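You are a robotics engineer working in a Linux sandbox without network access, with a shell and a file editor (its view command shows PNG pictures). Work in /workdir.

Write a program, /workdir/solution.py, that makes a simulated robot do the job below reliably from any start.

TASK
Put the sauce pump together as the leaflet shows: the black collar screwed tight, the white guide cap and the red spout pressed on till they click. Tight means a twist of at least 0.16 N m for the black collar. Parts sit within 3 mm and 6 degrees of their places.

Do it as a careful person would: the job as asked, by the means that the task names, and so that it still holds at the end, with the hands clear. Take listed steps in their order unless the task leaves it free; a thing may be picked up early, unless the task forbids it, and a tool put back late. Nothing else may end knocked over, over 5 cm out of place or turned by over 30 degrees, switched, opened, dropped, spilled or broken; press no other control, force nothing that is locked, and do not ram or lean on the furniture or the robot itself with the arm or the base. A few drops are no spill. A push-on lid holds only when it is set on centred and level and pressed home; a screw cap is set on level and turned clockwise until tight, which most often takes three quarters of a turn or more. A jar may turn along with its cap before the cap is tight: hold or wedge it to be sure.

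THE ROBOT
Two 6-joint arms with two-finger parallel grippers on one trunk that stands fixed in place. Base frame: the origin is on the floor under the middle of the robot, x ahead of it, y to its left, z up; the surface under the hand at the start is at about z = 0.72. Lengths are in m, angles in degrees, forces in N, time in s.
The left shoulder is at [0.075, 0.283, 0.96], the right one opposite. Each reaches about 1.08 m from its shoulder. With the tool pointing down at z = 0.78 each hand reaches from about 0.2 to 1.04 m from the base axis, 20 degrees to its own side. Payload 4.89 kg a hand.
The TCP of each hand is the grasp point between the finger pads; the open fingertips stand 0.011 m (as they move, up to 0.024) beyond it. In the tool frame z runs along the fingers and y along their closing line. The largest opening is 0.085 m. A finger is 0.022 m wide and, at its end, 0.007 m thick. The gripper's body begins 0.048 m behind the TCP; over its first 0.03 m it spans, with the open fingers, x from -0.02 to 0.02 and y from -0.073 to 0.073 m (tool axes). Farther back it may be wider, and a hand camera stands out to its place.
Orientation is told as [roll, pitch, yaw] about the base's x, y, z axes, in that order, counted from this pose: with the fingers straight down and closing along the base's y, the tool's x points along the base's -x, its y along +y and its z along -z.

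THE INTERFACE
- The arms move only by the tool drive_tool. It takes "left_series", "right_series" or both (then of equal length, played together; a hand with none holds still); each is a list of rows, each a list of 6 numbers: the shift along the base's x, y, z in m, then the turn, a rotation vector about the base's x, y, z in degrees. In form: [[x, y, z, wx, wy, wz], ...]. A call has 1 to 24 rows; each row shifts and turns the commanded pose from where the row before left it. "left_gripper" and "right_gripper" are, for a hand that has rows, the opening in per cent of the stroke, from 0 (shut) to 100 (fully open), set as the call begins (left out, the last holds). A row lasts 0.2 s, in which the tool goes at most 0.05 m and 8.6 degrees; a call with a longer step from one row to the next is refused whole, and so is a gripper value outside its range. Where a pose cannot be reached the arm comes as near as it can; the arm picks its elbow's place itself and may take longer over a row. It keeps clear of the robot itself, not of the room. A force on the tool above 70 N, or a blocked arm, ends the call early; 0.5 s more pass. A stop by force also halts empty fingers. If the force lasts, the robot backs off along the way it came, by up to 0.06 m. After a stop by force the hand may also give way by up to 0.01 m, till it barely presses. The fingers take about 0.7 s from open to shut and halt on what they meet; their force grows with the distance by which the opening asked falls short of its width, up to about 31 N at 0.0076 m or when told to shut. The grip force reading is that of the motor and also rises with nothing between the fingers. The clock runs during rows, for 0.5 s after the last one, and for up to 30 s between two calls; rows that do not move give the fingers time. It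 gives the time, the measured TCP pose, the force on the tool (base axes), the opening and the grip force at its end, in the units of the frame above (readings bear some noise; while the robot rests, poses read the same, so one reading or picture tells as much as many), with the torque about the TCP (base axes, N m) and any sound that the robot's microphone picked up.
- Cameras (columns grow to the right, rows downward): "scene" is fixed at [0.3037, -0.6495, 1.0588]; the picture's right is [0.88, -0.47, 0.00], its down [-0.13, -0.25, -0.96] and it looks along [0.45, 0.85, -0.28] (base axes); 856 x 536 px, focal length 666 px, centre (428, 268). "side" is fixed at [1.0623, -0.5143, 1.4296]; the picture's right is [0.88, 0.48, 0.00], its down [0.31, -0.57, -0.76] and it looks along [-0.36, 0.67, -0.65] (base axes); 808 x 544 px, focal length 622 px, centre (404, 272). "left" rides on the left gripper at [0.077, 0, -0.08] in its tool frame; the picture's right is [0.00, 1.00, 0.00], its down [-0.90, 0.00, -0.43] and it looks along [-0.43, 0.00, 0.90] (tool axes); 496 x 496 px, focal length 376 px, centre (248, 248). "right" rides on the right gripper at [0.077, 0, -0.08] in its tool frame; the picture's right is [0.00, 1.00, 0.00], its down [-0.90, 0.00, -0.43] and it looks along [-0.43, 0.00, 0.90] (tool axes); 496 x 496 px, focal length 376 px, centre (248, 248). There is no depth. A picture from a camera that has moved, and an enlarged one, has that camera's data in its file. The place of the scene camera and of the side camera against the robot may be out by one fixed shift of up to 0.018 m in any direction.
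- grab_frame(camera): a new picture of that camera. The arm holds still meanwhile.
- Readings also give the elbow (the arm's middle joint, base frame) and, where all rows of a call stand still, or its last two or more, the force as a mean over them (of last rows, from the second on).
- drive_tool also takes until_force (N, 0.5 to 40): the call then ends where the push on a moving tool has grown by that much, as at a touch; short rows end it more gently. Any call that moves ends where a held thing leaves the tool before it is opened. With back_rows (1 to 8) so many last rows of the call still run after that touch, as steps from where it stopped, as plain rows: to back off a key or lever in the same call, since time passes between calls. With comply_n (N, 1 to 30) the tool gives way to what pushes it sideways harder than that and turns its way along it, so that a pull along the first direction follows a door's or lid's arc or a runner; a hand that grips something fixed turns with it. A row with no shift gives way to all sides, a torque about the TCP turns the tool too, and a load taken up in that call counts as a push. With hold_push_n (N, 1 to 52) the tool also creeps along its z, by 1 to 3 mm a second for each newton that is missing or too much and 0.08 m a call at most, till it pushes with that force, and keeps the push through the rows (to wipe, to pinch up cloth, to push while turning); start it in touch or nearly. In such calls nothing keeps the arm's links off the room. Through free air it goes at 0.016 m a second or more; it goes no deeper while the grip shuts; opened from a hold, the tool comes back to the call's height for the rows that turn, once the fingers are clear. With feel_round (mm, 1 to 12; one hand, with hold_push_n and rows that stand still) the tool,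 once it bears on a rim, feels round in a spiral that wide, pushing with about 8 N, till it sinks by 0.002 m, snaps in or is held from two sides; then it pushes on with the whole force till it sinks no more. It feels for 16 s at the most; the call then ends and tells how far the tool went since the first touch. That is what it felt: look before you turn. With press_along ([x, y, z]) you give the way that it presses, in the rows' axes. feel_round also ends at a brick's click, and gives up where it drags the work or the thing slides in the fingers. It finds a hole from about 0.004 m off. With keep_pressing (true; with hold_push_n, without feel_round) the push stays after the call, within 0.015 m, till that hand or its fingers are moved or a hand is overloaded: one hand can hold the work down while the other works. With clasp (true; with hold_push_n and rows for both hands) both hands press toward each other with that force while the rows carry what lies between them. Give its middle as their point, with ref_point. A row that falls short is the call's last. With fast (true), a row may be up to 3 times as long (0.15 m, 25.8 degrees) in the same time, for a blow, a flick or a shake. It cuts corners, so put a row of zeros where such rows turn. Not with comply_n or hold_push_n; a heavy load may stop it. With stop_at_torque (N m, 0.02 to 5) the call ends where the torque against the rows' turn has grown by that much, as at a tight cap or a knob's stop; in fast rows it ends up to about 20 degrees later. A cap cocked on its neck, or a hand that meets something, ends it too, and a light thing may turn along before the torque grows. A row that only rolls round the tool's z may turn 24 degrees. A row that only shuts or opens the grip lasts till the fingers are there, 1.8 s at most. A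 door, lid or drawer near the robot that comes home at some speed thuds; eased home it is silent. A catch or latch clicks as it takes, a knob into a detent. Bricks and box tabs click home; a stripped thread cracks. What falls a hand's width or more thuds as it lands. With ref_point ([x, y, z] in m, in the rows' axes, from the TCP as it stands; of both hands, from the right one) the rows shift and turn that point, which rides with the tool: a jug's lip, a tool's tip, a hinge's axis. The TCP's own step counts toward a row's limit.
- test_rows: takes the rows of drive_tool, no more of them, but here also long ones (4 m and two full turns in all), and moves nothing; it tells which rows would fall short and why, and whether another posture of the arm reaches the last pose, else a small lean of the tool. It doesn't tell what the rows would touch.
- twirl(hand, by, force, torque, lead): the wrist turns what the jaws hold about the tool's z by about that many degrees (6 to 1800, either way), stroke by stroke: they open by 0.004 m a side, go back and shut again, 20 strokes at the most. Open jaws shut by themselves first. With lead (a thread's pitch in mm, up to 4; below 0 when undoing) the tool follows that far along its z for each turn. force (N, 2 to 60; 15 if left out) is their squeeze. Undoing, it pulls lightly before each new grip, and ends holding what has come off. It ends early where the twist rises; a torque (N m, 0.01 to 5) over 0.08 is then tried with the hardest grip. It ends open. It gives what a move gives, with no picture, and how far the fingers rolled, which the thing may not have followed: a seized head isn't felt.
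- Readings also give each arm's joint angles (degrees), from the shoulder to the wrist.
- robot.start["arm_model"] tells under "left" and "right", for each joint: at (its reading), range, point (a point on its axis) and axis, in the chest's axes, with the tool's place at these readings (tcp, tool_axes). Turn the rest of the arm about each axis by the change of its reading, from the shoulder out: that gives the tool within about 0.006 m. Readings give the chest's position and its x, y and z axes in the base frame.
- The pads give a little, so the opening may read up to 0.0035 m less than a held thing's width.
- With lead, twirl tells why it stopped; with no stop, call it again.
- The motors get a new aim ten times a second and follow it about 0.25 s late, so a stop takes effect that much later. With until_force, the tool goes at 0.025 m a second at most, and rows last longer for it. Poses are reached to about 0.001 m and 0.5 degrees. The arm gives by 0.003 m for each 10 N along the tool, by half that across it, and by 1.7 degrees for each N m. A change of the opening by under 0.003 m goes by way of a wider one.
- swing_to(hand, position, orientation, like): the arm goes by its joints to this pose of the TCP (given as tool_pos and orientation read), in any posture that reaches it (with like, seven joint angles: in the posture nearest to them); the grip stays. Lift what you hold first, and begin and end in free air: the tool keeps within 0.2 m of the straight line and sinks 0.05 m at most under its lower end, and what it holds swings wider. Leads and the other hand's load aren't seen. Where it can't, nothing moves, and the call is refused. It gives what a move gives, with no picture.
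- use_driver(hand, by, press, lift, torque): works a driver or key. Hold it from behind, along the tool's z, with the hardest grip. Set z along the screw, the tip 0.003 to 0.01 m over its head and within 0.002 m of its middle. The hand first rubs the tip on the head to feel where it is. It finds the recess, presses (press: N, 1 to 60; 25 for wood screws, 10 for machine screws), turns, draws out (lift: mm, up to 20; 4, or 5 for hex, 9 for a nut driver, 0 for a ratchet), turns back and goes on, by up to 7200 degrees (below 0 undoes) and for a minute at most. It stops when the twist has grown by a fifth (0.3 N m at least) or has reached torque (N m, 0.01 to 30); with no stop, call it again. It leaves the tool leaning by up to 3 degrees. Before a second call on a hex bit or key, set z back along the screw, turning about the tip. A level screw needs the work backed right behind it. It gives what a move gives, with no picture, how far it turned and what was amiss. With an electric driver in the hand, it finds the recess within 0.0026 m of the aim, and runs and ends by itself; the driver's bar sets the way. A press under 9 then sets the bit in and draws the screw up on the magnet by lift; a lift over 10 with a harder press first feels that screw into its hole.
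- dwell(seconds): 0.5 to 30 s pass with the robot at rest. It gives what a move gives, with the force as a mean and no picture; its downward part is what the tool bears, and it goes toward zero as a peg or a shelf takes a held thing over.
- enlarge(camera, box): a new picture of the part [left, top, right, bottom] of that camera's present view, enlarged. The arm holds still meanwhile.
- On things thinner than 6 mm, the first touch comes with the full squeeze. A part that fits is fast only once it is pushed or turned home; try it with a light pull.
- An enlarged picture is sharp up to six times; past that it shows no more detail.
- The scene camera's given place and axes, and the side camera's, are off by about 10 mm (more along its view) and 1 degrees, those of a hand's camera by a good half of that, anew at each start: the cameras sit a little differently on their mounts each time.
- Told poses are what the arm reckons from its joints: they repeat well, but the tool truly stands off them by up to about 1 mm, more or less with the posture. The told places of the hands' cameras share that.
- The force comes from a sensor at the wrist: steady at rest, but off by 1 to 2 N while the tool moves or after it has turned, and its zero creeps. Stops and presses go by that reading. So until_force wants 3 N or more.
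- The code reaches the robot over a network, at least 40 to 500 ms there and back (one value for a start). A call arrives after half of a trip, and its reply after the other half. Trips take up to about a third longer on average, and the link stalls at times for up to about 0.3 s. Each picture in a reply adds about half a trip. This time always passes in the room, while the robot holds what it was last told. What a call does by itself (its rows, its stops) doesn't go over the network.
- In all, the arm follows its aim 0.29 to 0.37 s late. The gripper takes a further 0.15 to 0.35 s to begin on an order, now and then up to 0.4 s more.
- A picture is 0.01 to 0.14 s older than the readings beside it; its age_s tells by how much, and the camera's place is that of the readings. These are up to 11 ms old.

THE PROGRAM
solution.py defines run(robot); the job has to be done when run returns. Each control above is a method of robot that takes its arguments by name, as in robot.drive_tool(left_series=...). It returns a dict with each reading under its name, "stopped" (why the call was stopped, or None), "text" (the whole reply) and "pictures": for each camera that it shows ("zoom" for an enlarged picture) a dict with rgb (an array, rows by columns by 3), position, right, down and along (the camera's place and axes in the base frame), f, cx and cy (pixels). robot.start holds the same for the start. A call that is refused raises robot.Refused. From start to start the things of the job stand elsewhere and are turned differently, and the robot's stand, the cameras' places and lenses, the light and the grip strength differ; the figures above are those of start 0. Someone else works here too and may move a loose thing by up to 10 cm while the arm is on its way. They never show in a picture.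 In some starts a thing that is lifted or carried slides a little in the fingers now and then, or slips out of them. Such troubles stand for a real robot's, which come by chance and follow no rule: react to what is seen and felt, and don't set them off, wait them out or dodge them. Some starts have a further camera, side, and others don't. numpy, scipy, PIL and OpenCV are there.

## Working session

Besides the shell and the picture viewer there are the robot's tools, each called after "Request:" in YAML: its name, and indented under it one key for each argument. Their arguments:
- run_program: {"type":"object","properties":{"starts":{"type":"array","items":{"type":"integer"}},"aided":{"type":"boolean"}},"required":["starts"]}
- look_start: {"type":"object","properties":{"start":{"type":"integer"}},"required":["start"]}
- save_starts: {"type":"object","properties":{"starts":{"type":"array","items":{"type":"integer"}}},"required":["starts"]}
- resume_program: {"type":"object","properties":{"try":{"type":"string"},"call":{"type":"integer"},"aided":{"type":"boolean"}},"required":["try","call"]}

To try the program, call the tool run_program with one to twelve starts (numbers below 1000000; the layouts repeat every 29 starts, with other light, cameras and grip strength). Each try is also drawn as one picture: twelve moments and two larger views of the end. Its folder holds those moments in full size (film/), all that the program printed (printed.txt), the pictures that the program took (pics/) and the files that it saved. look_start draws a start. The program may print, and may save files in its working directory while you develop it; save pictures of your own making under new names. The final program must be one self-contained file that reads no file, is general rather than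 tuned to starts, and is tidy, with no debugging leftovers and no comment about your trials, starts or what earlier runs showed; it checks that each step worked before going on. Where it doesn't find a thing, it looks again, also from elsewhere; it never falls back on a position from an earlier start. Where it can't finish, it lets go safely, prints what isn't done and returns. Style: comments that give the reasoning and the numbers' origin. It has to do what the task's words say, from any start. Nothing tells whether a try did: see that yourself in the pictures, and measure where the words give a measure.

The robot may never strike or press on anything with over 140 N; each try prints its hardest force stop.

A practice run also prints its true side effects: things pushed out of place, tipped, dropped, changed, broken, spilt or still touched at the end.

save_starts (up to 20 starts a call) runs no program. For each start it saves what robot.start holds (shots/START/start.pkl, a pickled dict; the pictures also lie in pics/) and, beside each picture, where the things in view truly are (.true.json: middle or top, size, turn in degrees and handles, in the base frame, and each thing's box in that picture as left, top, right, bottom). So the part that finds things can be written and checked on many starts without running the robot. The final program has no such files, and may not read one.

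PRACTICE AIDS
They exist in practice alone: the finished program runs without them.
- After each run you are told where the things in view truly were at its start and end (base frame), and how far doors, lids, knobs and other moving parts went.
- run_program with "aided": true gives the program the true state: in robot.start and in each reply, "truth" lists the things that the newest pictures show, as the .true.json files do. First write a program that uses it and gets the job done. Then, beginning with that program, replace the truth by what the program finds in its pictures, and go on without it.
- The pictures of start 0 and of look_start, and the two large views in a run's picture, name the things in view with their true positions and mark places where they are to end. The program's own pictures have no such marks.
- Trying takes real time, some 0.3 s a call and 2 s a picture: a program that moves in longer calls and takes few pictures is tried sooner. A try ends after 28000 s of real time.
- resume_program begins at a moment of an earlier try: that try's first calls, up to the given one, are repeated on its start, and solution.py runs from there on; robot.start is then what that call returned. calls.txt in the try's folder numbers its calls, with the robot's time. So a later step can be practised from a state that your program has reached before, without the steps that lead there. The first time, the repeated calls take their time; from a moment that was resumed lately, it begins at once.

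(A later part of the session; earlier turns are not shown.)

```bash
cd /workdir; wc -l src/*.py; cat tmp/tp.py
```

```text
   187 src/a_base.py
   118 src/b_solids.py
   259 src/c_views.py
   141 src/d_parts.py
   214 src/e_arm.py
   193 src/f_plan.py
   241 src/g_scene.py
   849 src/h_job.py
  2202 total
exec(open('tmp/dev.py').read())
class R: pass
def fake(s):
    r=R();r.start=pickle.load(open(f'/workdir/shots/{s}/start.pkl','rb'))
    job=Job(r);job.out=[]
    if s<20:
        D=load(s);V=views(D,s,'survey')[:9];job.search=Search([V[0::2],V[1::2]]);job.table=job.search.table
        job.poses=pickle.load(open(f'data/p{s}.pkl','rb'))
    else:
        Q=pickle.load(open(f'data/q{s}.pkl','rb'));job.search=Search.__new__(Search);job.table=job.search.table=Q['table'];job.search.back=Q['back'];job.poses=Q['poses'];D={'truth':{}}
        for f in glob.glob(f'shots/{s}/pics/*.true.json'):
            d=json.load(open(f))
            for t in (d if isinstance(d,list) else d['things']):
                if 'tilt' in t and 'leaflet' not in t['name']: D['truth'][t['name']]=t
    for n,tr in D['truth'].items():
        if NAMES.get(n)=='ball': job.poses['ball']=frame(origin=np.array(tr['centre'])-UP*.008)
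        elif NAMES.get(n) in SHAPES and tr['tilt']==0: job.poses[NAMES[n]]=truth_pose(tr)
        elif NAMES.get(n) in SHAPES and tr['tilt']<45:
            n=NAMES[n];best=None;c=np.array(tr['centre'])
            for a in range(0,360,15):
                Rm=turn(heading(a),tr['tilt'])@turn(UP,tr['yaw']-(90 if n=='spout' else 0));p=frame(Rm,c-Rm@SHAPES[n].middle)
                g=clearance(np.c_[apply(p,SHAPES[n].corners),np.zeros(len(SHAPES[n].corners))],[(SHAPES[b],job.poses[b]) for b in('parts board','lid board','pot')])
                if best is None or g>best[0]: best=(g,p)
            job.poses[n]=best[1]
    for arm in job.arms:
        def follow(poses,opening=None,arm=arm,**k):
            arm.aim=arm.pose=(poses or [arm.pose])[-1];arm.heard+='snap';arm.joints=arm.kinematics.solve(arm.pose)[0];arm.opening=opening or arm.opening;job.rows+=len(poses)
            if not np.isfinite(arm.joints).all(): job.out.append('UNREACHABLE');arm.joints=arm.kinematics.home
            return False
        def open_to(o,arm=arm): arm.opening=o if arm.opening<o else o+.008
        def look(*a,arm=arm):
            v=R();v.eye=apply(arm.pose,MOUNT[:3,3]);return v
        arm.follow,arm.open_to,arm.look=follow,open_to,look
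        arm.twirl=lambda d,arm=arm:(d,True)
    job.fit=lambda name,pose,views,*a:(pose.copy(),1 if views else 0);job.rows=0
    def pick(name,plan,pick=job.pick):
        job.out.append('%s%s%.0f/%.0f '%('' if name==job.cur else name+'>',plan.arm.hand[0],angle_between(-plan.tool[:3,2],job.poses[name][:3,2]),plan.cost));pick(name,plan)
    job.pick=pick
    def set_down(arm,f=job.set_down):
        n=arm.load;f(arm);p=job.poses[n];job.poses[n]=shifted(p,UP*(level_under(p[None,:3,3],job.things())[0]-apply(p,SHAPES[n].corners)[:,2].min()))
    job.set_down=set_down
    def hand_over(arm,f=job.hand_over):
        t=time.time()
        r=f(arm);job.out.append('%s(%.0fs) '%('HO' if r else 'noHO',time.time()-t));return r
    job.hand_over=hand_over;job.evidence=lambda *a:0
    return job
if __name__=='__main__':
  for s in map(int,sys.argv[1:]):
    job=fake(s);t=time.time()
    P,job.poses=job.poses,{}
    for arm in job.arms:
        for o in OUTLOOKS[arm.hand]:
            try: job.travel(arm,arm.facing(*o))
            except Trouble as e: job.out.append(f'outlook {o} {e}')
    job.poses=P;job.fixtures=[TRUNK,*job.search.room(P['leaflet'])];job.check=lambda n:(job.go_to_lookout(n),True)[1]
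    if hasattr(job,'draw_pot_near'):
        job.drag=lambda arm,tool,shift:(job.out.append('DRAG%s '%(shift[:2]*1e3).round()),job.poses.__setitem__('pot',shifted(job.poses['pot'],shift)))
        job.draw_pot_near()
    for n in STEPS:
        job.out.append(n[:4]+':');job.cur=n;st=STEPS[n]
        try:
            job.fit_part(n);continue
        except Trouble as e:
            job.out.append('FAIL(%s)'%e);pose=job.place(n,st.home)
            for arm in job.arms: arm.load=None;arm.follow([arm.facing(PARK[arm.hand])])
        job.poses[n]=shifted(pose,-UP*(job.height(pose)-st.home));job.fitted.append(n)
    print(s,''.join(job.out),job.rows,'%.0fs'%(time.time()-t),flush=True)
```

```bash
cd /workdir; cat src/h_job.py
```

```text
# ---------------------------------------------------------------- the job

LOOK = 0.055        # a part is halted this far over its mate, so that the camera sees both
STAGING = 3.0       # the cost of setting a part down on the way, to grip it anew
# A right fit has half or more of its edges borne out, a wrong one a third at most. The spring shows only
# where a coil touches its outline, the black collar has little contrast, and the pot's rim is much like the lid's.
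SURE = {name: 0.4 for name in SHAPES} | {"spring": 0.25, "collar": 0.33, "lid": 0.55}
CLEAR = 0.6         # a fit that is poorer than this may be only half right
# Where a part that has caught is tried next, in mm along and across the camera's view, which tells depth least well.
PECKS = [(-1, 0), (1, 0), (0, 0.8), (0, -0.8), (-2.2, 0), (2.2, 0), (0, 2), (0, -2), (-3.5, 0), (3.5, 0)]
PARK = {"left": (0.42, 0.42, 1.1), "right": (0.42, -0.42, 1.1)}     # short of the table, out of the other's way
# Places, leans and rolls from which the hand cameras see the whole table, each spot from several sides.
OUTLOOKS = {
    "left": [((0.52, 0.36, 1.12), -10, 35), ((0.66, 0.16, 1.1), 0, 15), ((0.8, 0.42, 1.1), -5, 0),
             ((0.94, 0.46, 1.08), 35, -150), ((0.92, 0.16, 1.08), 35, 150)],
    "right": [((0.4, 0.0, 1.12), -15, -40), ((0.5, -0.22, 1.1), -10, -25), ((0.78, -0.18, 1.1), 0, -15),
              ((0.7, -0.08, 1.1), 15, 150)],
}
# Places over the table, in easy reach of both arms, where one hand can pass a part to the other.
MEETINGS = [(x, y, z) for x in (0.5, 0.62, 0.74) for y in (-0.1, 0.05, 0.2) for z in (0.97, 1.07)]
STAND_OFF = 0.08    # from this far back a hand is clear of the other one
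# Until the things are found, anything up to the leaflet's height may stand anywhere.
UNKNOWN = (Shape([Box((0.3, -1, 0), (2, 1, TABLE + 0.27))]), np.eye(4))


class Plan(NamedTuple):
    cost: float
    arm: Arm
    tool: np.ndarray
    opening: float
    direct: bool        # whether the part can be fitted from this grip


def level_freedom(name, pose):
    """How far off the pose of a thing may be whose height and tilt are known; the arm itself errs by 1 mm."""
    upward = np.abs(pose[2, :3])
    return np.r_[0.003 - 0.002 * upward, 2 * upward * (1, 1, name not in STEPS or STEPS[name].period > 0)]


class Job:
    def __init__(self, robot):
        self.robot = robot
        self.arms = [Arm(robot, "left"), Arm(robot, "right")]
        self.poses = {}         # where each thing is, but for the one in a hand
        self.doubts = {name: [] for name in SHAPES}     # places at which a close look did not show it
        self.mishaps = {name: [] for name in STEPS}     # tool poses at which it could not be gripped
        self.lookouts = {}      # for each part offered to the pump: the arm, and a pose to look at it from
        self.fast = set()       # parts that have clicked or been screwed, and must not be pulled at
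        self.fitted = []
        self.origins = {}       # where each part was last picked up from the table
        self.table = None
        self.level = TABLE      # of the pot's foot, as the hand that is fitting a part sees it
        self.fixtures = [TRUNK, UNKNOWN]
        self.surveys = 0
        self.dragged = False

    # -------- moving about

    def things(self, *without):
        return [(SHAPES[name], pose) for name, pose in self.poses.items() if name not in without]

    def other(self, arm):
        return self.arms[arm is self.arms[0]]

    def obstacles(self, arm, *without):
        """What an arm has to keep clear of while the other one is parked."""
        other = self.other(arm)
        return self.things(*without) + self.fixtures + other.body(other.facing(PARK[other.hand]))

    def go(self, arm, goal, opening=None):
        other = self.other(arm)
        things = self.things() + self.fixtures + other.body(other.pose)
        arm.follow(route(arm, goal, things, arm.opening if opening is None else opening), opening=opening)
        if apart(arm.pose, goal) > 0.005:
            raise Trouble(f"the {arm.hand} hand fell short of its goal")

    @staticmethod
    def is_parked(arm):
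        return np.linalg.norm(arm.pose[:3, 3] - PARK[arm.hand]) < 0.01

    def park(self, arm):
        if not self.is_parked(arm):
            self.go(arm, arm.facing(PARK[arm.hand]))

    def travel(self, arm, goal, opening=None):
        self.park(self.other(arm))
        self.go(arm, goal, opening)

    # -------- finding and measuring

    def calibrate(self):
        for arm in self.arms:
            arm.calibrate()
            for outlook in OUTLOOKS[arm.hand]:      # the pads may need another background to show well
                if arm.mount_share < 0.8:
                    self.travel(arm, arm.facing(*outlook), 0.085)
                    arm.calibrate()

    def survey(self):
        """Looks over the table, each time from somewhat other places, and finds all things anew."""
        aside = 0.04 * heading(137 * self.surveys) * (self.surveys > 0)     # the golden angle never repeats
        self.surveys += 1
        cameras = []
        for arm in sorted(self.arms, key=self.is_parked):
            cameras.append([])
            for position, lean, roll in OUTLOOKS[arm.hand]:
                try:
                    self.travel(arm, arm.facing(position + aside, lean, roll), None if arm.load else 0.085)
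                    cameras[-1].append(arm.look())
                except NoWay:
                    continue
        search, earlier, self.poses = Search(cameras), self.poses, {}
        self.table = search.table
        # A part that was lost comes last, so that nothing else is taken for it.
        for name in sorted(COLOURS, key=lambda name: name not in earlier and name in self.origins):
            if name not in {*self.fitted, *self.fast, *(arm.load for arm in self.arms)}:
                pose = search.find(name, earlier.get(name), self.doubts[name], self.surveys > 1)
                if pose is None and name not in STEPS:
                    pose = earlier.get(name)
                if pose is not None:
                    self.poses[name] = pose
                if pose is not None and name == "pot":
                    self.move_pump(pose)
                search.know(self.things())
        if "leaflet" in self.poses:
            self.fixtures = [TRUNK, *search.room(self.poses["leaflet"])]

    def move_pump(self, pot):
        """Sets the pot's pose, upright on the table. What is fitted goes along with it."""
        self.poses["pot"] = frame(turn(UP, bearing(pot[:3, 0])), np.r_[pot[:2, 3], self.level])
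        for name in {*self.fitted, *self.fast}:
            self.poses[name] = self.place(name, STEPS[name].home)

    def fit(self, name, pose, views, freedom, span):
        """The pose near this one that the views bear out best, and how well."""
        shape = SHAPES[name]
        loads = [(SHAPES[arm.load], arm.pose @ arm.held) for arm in self.arms if arm.load not in (None, name)]
        fits = fit_widely(shape, pose, views, freedom, span, self.things(name) + loads)
        # Of fits that are about as good, the one that is nearer to what was expected is the likelier.
        ways = np.linalg.norm([apply(found, shape.middle) - apply(pose, shape.middle) for found, _ in fits], axis=1)
        return fits[np.argmax([share for _, share in fits] - np.minimum(0.3 * (ways / span) ** 2, 0.1))]

    def measure(self, name, pose, views, freedom, span):
        found, share = self.fit(name, pose, views, freedom, span)
        if share < SURE[name]:
            raise Unseen(f"the {name} is not where it was expected")
        return found

    def look_at(self, arm, name, pose, freedom, span):
        """The pose of a thing as an enlarged picture shows it."""
        return self.measure(name, pose, [arm.look(apply(pose, SHAPES[name].corners), span + 0.006)], freedom, span)

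    def close_looks(self, name, views):
        """Arms and tool poses for a close look at a part, best first: unhindered, and unlike the views so far."""
        middle, way = apply(self.poses[name], SHAPES[name].middle), 0.17 + SHAPES[name].extent
        marks, looks = apply(self.poses[name], SHAPES[name].corners[::5]) + 0.002 * UP, []
        for arm in self.arms:
            # The part is to show near the middle of the picture, a little over the fingers.
            tools = np.array([arm.facing(middle, lean, roll) @ frame(origin=-apply(MOUNT, (0, -0.1 * way, way)))
                              for lean in range(-15, 61, 15) for roll in range(0, 360, 30)])
            costs, joints = rate(arm, tools, [-0.02 * UP], hand_balls(0.085), self.obstacles(arm))
            # The left arm does most of the fitting, and a change of arms between two views takes time.
            costs += effort(arm.joints, joints) + 0.3 * (arm.hand == "right")
            costs += 2 * (bool(views) and self.is_parked(arm))
            for cost, tool in zip(costs[np.isfinite(costs)], tools[np.isfinite(costs)]):
                eye = apply(tool, MOUNT[:3, 3])
                hidden = np.any([shape.hides(apply(inverse(at), marks), apply(inverse(at), eye))
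                                 for shape, at in self.things(name)], 0)
                # A slant of 28 degrees shows both top and side, and two views 30 degrees apart tell the depth.
                slant = angle_between(eye - middle, UP)
                parallax = min([angle_between(eye - middle, view.eye - middle) for view in views] + [30])
                looks.append((cost + 5 * hidden.mean() + abs(slant - 28) / 20 - parallax / 8, arm, tool))
        return [look[1:] for look in sorted(looks, key=lambda look: look[0])]

    def close_views(self, name, count):
        """Enlarged views of a thing from this many sides."""
        views = []
        for _ in range(count):
            for arm, tool in self.close_looks(name, views)[:5]:
                with contextlib.suppress(NoWay):
                    self.travel(arm, tool, 0.085)
                    views.append(arm.look(apply(self.poses[name], SHAPES[name].corners), 0.016))
                    break
        return views

    def evidence(self, name, pose, share, views, chance):
        """How much speaks for a fit: the edge points that are borne out beyond the share that chance gives."""
        return (share - chance) * sum(len(view.outline(SHAPES[name], pose, 4, self.things(name))[0]) for view in views)

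    def inspect(self, name):
        """Measures a loose part from close by and from two sides, which tells its height and its tilt."""
        shape, pose, views = SHAPES[name], self.poses[name], self.close_views(name, 2)
        starts = [pose]
        # A survey hardly tells which way up a part has landed; one that has not been handled stands as it stood.
        if name in TWO_SIDED and self.surveys > 1 and (name in self.origins or pose[2, 2] < -0.5):
            starts.append(reversed_pose(name, pose))
        fits = [self.fit(name, start, views, freedom_of(name), 0.01) for start in starts]
        found, share = max(fits, key=lambda fit: self.evidence(name, *fit, views, 0.35))
        while 0.3 < share < CLEAR:      # a part that leans on something may be farther off than one fit reaches
            further, better = self.fit(name, found, views, freedom_of(name), 0.01)
            if better < share + 0.02:
                break
            found, share = further, better
        if share < SURE[name]:
            self.doubts[name].append(apply(pose, shape.middle))
            raise Unseen(f"the {name} is not where it was expected")
        flat = self.flat(name, found)
        self.poses[name] = found if flat is None else self.fit(name, flat, views, level_freedom(name, flat), 0.003)[0]

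    def flat(self, name, pose):
        """A part that nearly rests flat on the table or a board does so exactly: that pose, or None."""
        shape, up = SHAPES[name], pose[2, :3]       # the vertical in the part's own axes
        ups = [rest[2, :3] for rest in rests(name)]
        if not STEPS[name].period:                  # a round part may lie on any side
            ups = [turn(UP, bearing(up) - bearing(other)) @ other for other in ups]
        best = min(ups, key=lambda other: angle_between(other, up))
        axes, middle = pose[:3, :3] @ align(best, up), apply(pose, shape.middle)
        height = apply(resting(name, axes), shape.middle)[2]
        levels = level_under(apply(pose, shape.corners), self.things())
        level = levels[np.argmin(np.abs(levels + height - middle[2]))]
        # Over a board's edge, a part may truly lean by as much as the board's thickness makes it.
        leaning = np.degrees(PLATE / np.ptp(shape.corners @ axes[:2].T, axis=0).max())
        limit = min(0.6 * leaning, 6) if np.ptp(levels) else 7
        if angle_between(best, up) < limit and abs(middle[2] - level - height) < 0.006:
            return frame(axes, np.r_[middle[:2], level + height] - axes @ shape.middle)
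        return None

    def search_pump(self, name):
        """Seeks a lost part on top of the pot and on its foot plate, where only its edges can give it away."""
        shape, pot, others, views = SHAPES[name], self.poses["pot"], self.things(name), self.close_views("pot", 3)
        tiles = np.vstack([lattice(0.028, 0.028, 0.056) + (SEAT, 0, PLATE + 0.003),
                           lattice(0.028, 0.056, 0.056) + 0.107 * UP])
        shifts, scores, poses = lattice(0.004, 0.012, 0.012) @ pot[:3, :3].T, [], []
        ways = postures(name, True, np.degrees(0.007 / shape.extent))
        for (posture, turns), tile in itertools.product(ways, apply(pot, tiles)):
            for angle in turns:
                pose = frame(turn(UP, angle), tile) @ posture
                matches = match_shifts(shape, pose, shifts, views, 0.004, others)
                poses.append(shifted(pose, shifts[np.argmax(matches)]))
                scores.append(matches.max())
        poses = np.array(poses)
        places = poses[:, :3, :] @ np.r_[shape.middle, 1]
        scores = np.array(scores) * np.sqrt(np.mean([view.sees(places, others) for view in views], 0))
        scores[clearance(placed(poses, load_balls(name, np.eye(4))), others) < -0.005] = -np.inf
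        fits = [self.fit(name, poses[k], views, freedom_of(name), 0.008) for k in best_apart(scores, places, 0.01, 6)]
        evidence = [self.evidence(name, *fit, views, 0.45) for fit in fits]     # the pump is rich in edges
        if max(evidence, default=0) < 25:       # chance gives up to 15, a part in full view over 100
            raise Unseen(f"the {name} is nowhere to be seen")
        self.poses[name] = fits[np.argmax(evidence)][0]

    def locate(self, name):
        """Measures a loose part where the survey has shown it, or else seeks it on the pump if it has been dropped."""
        try:
            if name not in self.poses:
                raise Unseen(f"the {name} is nowhere to be seen")
            self.inspect(name)
        except Unseen:
            if name not in self.origins:
< truncated lines 261-559 >
...either_way(name, STAGING * (1 + 3 * moves))
            if not plan:
                self.make_room(name)
                continue
            with contextlib.suppress(NoWay):        # the next plan avoids this grip
                self.pick(name, plan)
                if plan.direct:
                    return plan.arm
        raise Trouble(f"the {name} cannot be held the right way")

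    def hindrances(self):
        """For how many parts the pot stands badly: too far for a hand to come from straight above, or in their way."""
        collar = self.place("collar", STEPS["collar"].entry + LOOK + 0.03)[:3, 3]
        count = int(all(arm.kinematics.margin(arm.kinematics.solve(arm.facing(collar)))[0] < 6 for arm in self.arms))
        for name in STEPS:
            if name in self.poses and apart(self.poses[name], self.poses["pot"]) < 0.22:
                others = [other for other in STEPS if other != name]
                count += not self.plan(name, 0, others) and bool(self.plan(name, 0, others + ["pot"]))
        return count

    def draw_pot_near(self):
        """If the pot stands badly, draws it by one of its walls a little way to where it stands better."""
        pot, arm, best = self.poses["pot"], self.arms[0], None
        least = 0 if self.dragged else self.hindrances()
        inward = bearing(arm.kinematics.base - pot[:3, 3])
        things = self.things("pot")

        def gaps(shift):
            return np.array([gap(SHAPES["pot"], shifted(pot, shift), *thing) for thing in things])

        # Less than 5 cm, so that it is still in its place.
        for way, angle in itertools.product((0.042, 0.028), (0, 25, -25, 50, -50, 80, -80)):
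            shift = way * heading(inward + angle)
            if least and all(np.all(gaps(shift * k / 4) >= np.minimum(gaps(0), 0.004)) for k in (1, 2, 3, 4)):
                self.poses["pot"] = shifted(pot, shift)
                count = self.hindrances()
                if count < least:
                    least, best = count, shift
        self.poses["pot"] = pot
        if best is None:
            return
        grips = itertools.product(range(0, 360, 90), (0, -0.02, 0.02), (0, -15, 15), (0, 180))
        tools = np.array([pot @ frame(turn(UP, side)) @ frame(origin=(along, 0.0585, 0.108))        # a wall's top
                          @ frame(turn([0, 1, 0], lean) @ turn(UP, flip) @ TOOL_DOWN)
                          for side, along, lean, flip in grips])
        ways = [0.02 * UP, HOVER * UP, best, best + HOVER * UP]
        costs, joints = rate(arm, tools, ways, hand_balls(0.025, 0.003), self.obstacles(arm, "pot"))
        # A pull through the pot's middle does not turn it.
        costs += effort(arm.joints, joints) + 50 * np.abs(np.cross(tools[:, :3, 3] - pot[:3, 3], unit(best))[:, 2])
        if np.isfinite(costs).any():
            self.drag(arm, tools[np.argmin(costs)], best)

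    def drag(self, arm, tool, shift):
        """Pinches the pot's wall with the tool at this pose, and slides the pot over the table."""
        wall = inverse(self.poses["pot"]) @ tool
        self.travel(arm, shifted(tool, UP * 0.1), 0.025)
        self.measure_pot(arm, 0.005)
        tool = self.poses["pot"] @ wall
        arm.move(shifted(tool, UP * 0.03))
        if not arm.touch(tool):
            arm.open_to(0)
            self.dragged = arm.opening > 0.0015     # the wall is 3 mm thick
        if self.dragged:
            arm.move(shifted(tool, shift), 0.004)
            arm.open_to(0.025)
            self.move_pump(arm.pose @ inverse(wall))
        arm.lift(0.1)
        if not self.dragged:
            raise Trouble("the fingers missed the pot's wall")
        self.measure_pot(arm, 0.012)

    def measure_pot(self, arm, span):
        pot = self.poses["pot"]
        self.move_pump(self.look_at(arm, "pot", pot, level_freedom("pot", pot) * span / 0.005, span))

    # -------- fitting

    def height(self, pose):
        return pose[2, 3] - self.poses["pot"][2, 3]

    def overlook(self, arm, tool):
        """The nearest pose to this one at which the held part hides little of its mate."""
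        mate, back = STEPS[arm.load].mate, bearing(-tool[:3, 0])
        tools = np.array([tool] + [shifted(tool, way * heading(back + angle)) for way in (0.015, 0.03, 0.05, 0.08)
                                   for angle in (0, 45, -45, 90, -90, 135, -135, 180)])
        hand = np.vstack([hand_balls(arm.opening), load_balls(arm.load, arm.held)])
        able = np.isfinite(rate(arm, tools, [-0.01 * UP], hand, self.obstacles(arm), 0.2)[0])
        seen = able * [len(arm.preview(tool).outline(SHAPES[mate], self.poses[mate], 2, self.things(mate))[0])
                       for tool in tools]
        return tools[np.argmax(seen >= 0.7 * seen.max())]

    def lower(self, arm, tool, depth):
        """Lowers the held part along tool(height); tells whether it has got to this depth."""
        name, step = arm.load, STEPS[arm.load]
        heights, end = [min(self.height(arm.pose @ arm.held), step.entry + LOOK)], depth - 0.004 * (not step.drop)
        while heights[-1] > end:
            # A stop takes effect 0.33 s late: at 1 mm a row that adds 5 N, which no part minds.
            ticklish = any(abs(heights[-1] - spot) < 0.009 for spot in (step.entry, step.entry - 0.015, depth))
            heights.append(max(heights[-1] - (0.001 if ticklish else 0.004), end))
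        touched = arm.follow([tool(height) for height in heights], until_force=6)
        if name in CLICKING and "snap" not in arm.heard and self.height(arm.pose @ arm.held) < depth + 0.007:
            arm.touch(shifted(arm.aim, -UP * 0.012), 12, 0.001)     # from 22 N on, the fingers would slide
        if name in CLICKING and "snap" in arm.heard:
            return True
        if not touched or self.height(arm.pose @ arm.held) > depth + 0.003:
            self.measure_load(arm)
        return self.height(arm.pose @ arm.held) < depth + (0.0015 if name in CLICKING else 0.003)

    def insert(self, arm):
        """Lines the held part up with the pump, lowers it into its place and lets go."""
        name, step = arm.load, STEPS[arm.load]
        depth = THREAD_START if name == "collar" else step.home + step.drop

        def tool(height):
            share = np.clip((height - step.entry + 0.04) / 0.025, 0, 1)     # a part on the rod draws it upright
            return shifted(self.place(name, height) @ spin, aside + share * lean) @ inverse(arm.held)

        aside = lean = np.zeros(3)
        for _ in range(3):
            pose = self.choose_place(arm, [self.place(name, depth)], step.period or 5, step.entry - depth + LOOK)
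            spin = frame((inverse(self.place(name)) @ pose)[:3, :3])
            self.lookouts[name] = arm, inverse(self.poses["pot"]) @ shifted(tool(depth), UP * HOVER)
            self.travel(arm, self.overlook(arm, tool(step.entry + LOOK)))
            if not self.measure_load(arm):
                break
        lean = self.measure_pump(arm)
        arm.move(tool(step.entry + LOOK))
        along = unit(arm.pose[:3, 0] * (1, 1, 0))
        pecks = [(x * along + y * np.cross(UP, along)) / 1000 for x, y in PECKS]
        for _ in range(14):
            arm.heard = ""
            if self.lower(arm, tool, depth):
                break
            push = arm.force
            arm.lift(0.006, 0.003)
            push = (push - arm.force) * (1, 1, 0)
            # A chamfer pushes the part toward the hole; at rest the readings scatter by about 0.4 N.
            guided = np.linalg.norm(push) > 1.2 and np.linalg.norm(aside) < 0.0035
            aside = aside + 0.001 * unit(push) if guided else pecks.pop(0) if pecks else np.zeros(3)
        else:
            raise Trouble(f"the {name} does not go on")
        if name in CLICKING + ("collar",):
            self.fast.add(name)
        self.let_go(arm)

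    def clasp_collar(self, arm, height):
        """Sets the open hand upright around the collar, whose foot is at this height."""
        width = STEPS["collar"].width
        axes = align(arm.aim[:3, 2], -UP) @ arm.aim[:3, :3]
        if arm.touch(frame(axes, self.place("collar", height + fingertip(width))[:3, 3]), opening=width + 0.013):
            raise Trouble("the fingers met something on their way to the collar")

    def screw(self):
        """Turns the collar until the twist has been reached twice running, each time with a new grip."""
        arm, rolled, stops = self.go_to_lookout("collar"), 0, 0
        start = self.height(self.poses["collar"])
        while stops < 2:
            if rolled > 2.5 * THREAD_TURN:
                raise Trouble("the collar does not get tight")
            # The hand creeps up while it twirls, so it is set back every two strokes.
            self.clasp_collar(arm, max(start - rolled / 360 * THREAD_PITCH / 1000, STEPS["collar"].home))
            turned, tight = arm.twirl(60 if stops else 310)
            rolled, stops = rolled + max(turned, 30), (stops + 1) * tight
        arm.lift(HOVER)

    def aim_spout(self):
        """If the spout is on but has swung aside, turns it toward the cup."""
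        home, width = self.place("spout"), STEPS["spout"].width
        swing = bearing((inverse(home) @ self.poses["spout"])[:3, 0])
        if abs(swing) < 3:
            return
        arm = self.go_to_lookout("spout")
        tool = shifted(self.poses["pot"] @ self.lookouts["spout"][1], -UP * (HOVER - 0.001))
        swung = turned_about(home[:3, 3], UP, swing) @ tool
        arm.move(shifted(swung, UP * 0.045))
        if arm.touch(swung):
            raise Trouble("the fingers met something on their way to the spout")
        arm.open_to(width - 0.008)
        arm.move(tool, stop_at_torque=0.2)
        arm.release(width + 0.01)
        arm.lift(HOVER)

    def go_to_lookout(self, name):
        """Takes the hand that has fitted a part to where it can see it; returns that arm."""
        arm, tool = self.lookouts[name]
        tool = self.poses["pot"] @ tool
        if STEPS[name].drop:        # the camera has to look straight down the barrel
            eye = self.place(name, STEPS[name].entry + 0.15)
            tools = spun(eye, TURNS) @ frame(TOOL_DOWN) @ frame(origin=-arm.mount[:3, 3])
            costs, joints = rate(arm, tools, [-0.01 * UP], hand_balls(arm.opening), self.obstacles(arm))
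            tool = tools[np.argmin(costs + effort(arm.joints, joints))]
        if apart(arm.pose, tool) > 0.015:
            self.travel(arm, tool, max(arm.opening, STEPS[name].width + 0.01))
        return arm

    def check(self, name):
        """Looks whether a part that has been let go sits in its place."""
        arm, step = self.go_to_lookout(name), STEPS[name]
        home = self.place(name, step.home)
        around = apply(home, SHAPES[name].corners)
        around[:, 2] = np.maximum(around[:, 2], around[:, 2].max() - 0.05)
        views = [arm.look(around, 0.012)]
        if name in SUNK:
            shape, bar = SUNK[name]
            fits = fit_widely(shape, home, views, [0.002, 0.002, 0, 0, 0, 0], 0.004, ())
            return max(share for _, share in fits) > bar
        freedom = np.array([0.002, 0.002, 0.003, 2, 2, 3 * bool(step.period)])
        pose, share = self.fit(name, home, views, freedom, 0.008)
        if share < CLEAR:       # it may have stuck a little higher up, and crooked
            stuck, better = self.fit(name, shifted(home, UP * 0.008), views, 3 * freedom, 0.012)
            if better > max(share, SURE[name]) + 0.1:
                pose, share = stuck, better
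        if share < (0.67 if name == "cup" else SURE[name]):     # the empty seat matches the cup by 0.58
            return False
        self.poses[name] = pose
        miss = difference(home, pose)       # 3 mm and 6 degrees are allowed; a picture tells height least well
        return np.linalg.norm(miss[:2]) < 0.003 and -0.005 < miss[2] < 0.003 and np.linalg.norm(miss[3:]) < 4

    def fit_part(self, name):
        """One step of the leaflet, with its check."""
        # After trouble, a part that was being offered to the pump may have dropped into its place.
        offered = name in self.lookouts and not any(arm.load for arm in self.arms)
        if name not in self.fast and not (offered and self.check(name)):
            self.insert(self.fetch(name))
        if name == "collar":
            self.screw()
        if not self.check(name):
            if name == "spout" and name in self.fast:
                self.aim_spout()
            raise Trouble(f"the {name} does not sit right")
        self.fitted.append(name)
        self.level = TABLE
        self.move_pump(self.poses["pot"])

    # -------- the whole

    def withdraw(self):
        """Takes the hands straight up out of whatever they were at."""
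        for arm in self.arms:
            way = [pose for pose in straight(arm.aim, shifted(arm.aim, UP * (TABLE + 0.28 - arm.aim[2, 3])), 0.015)
                   if pose[2, 3] > arm.aim[2, 3] and arm.kinematics.margin(arm.kinematics.solve(pose))[0] > 0]
            if way and not arm.load:
                arm.open_to(arm.opening + 0.008)
            arm.follow(way)

    def unload(self):
        for arm in self.arms:
            if arm.load:
                self.set_down(arm)

    def persist(self, what, action, *arguments, attempts=8):
        """Does a step; after trouble, looks over the table and tries again. Tells whether it got done."""
        for attempt in range(attempts):
            try:
                if attempt:
                    self.withdraw()
                    with contextlib.suppress(NoWay):        # a survey may yet show room for the part
                        self.unload()
                    self.survey()
                action(*arguments)
                return True
            except (Trouble, ValueError, LookupError) as trouble:       # the sums can fail on a useless picture
                print(f"{what}: {trouble}")
        return False

    def prepare(self):
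        if not self.surveys:
            self.calibrate()
            self.survey()
        if "pot" not in self.poses:
            raise Trouble("the pot is nowhere to be seen")

    def leave(self):
        self.unload()
        for arm in sorted(self.arms, key=lambda arm: arm.pose[2, 3]):
            self.park(arm)

    def work(self):
        if self.persist("looking round", self.prepare):
            self.persist("drawing the pot near", self.draw_pot_near, attempts=3)        # the job may do without
            for name in STEPS:
                if name not in self.fitted and not self.persist(name, self.fit_part, name):
                    break
        self.persist("leaving", self.leave)
        missing = [name + " (still in a hand)" * any(arm.load == name for arm in self.arms)
                   for name in STEPS if name not in self.fitted]
        print("Not fitted: " + ", ".join(missing) if missing else "The pump is put together.")


def run(robot):
    Job(robot).work()
```

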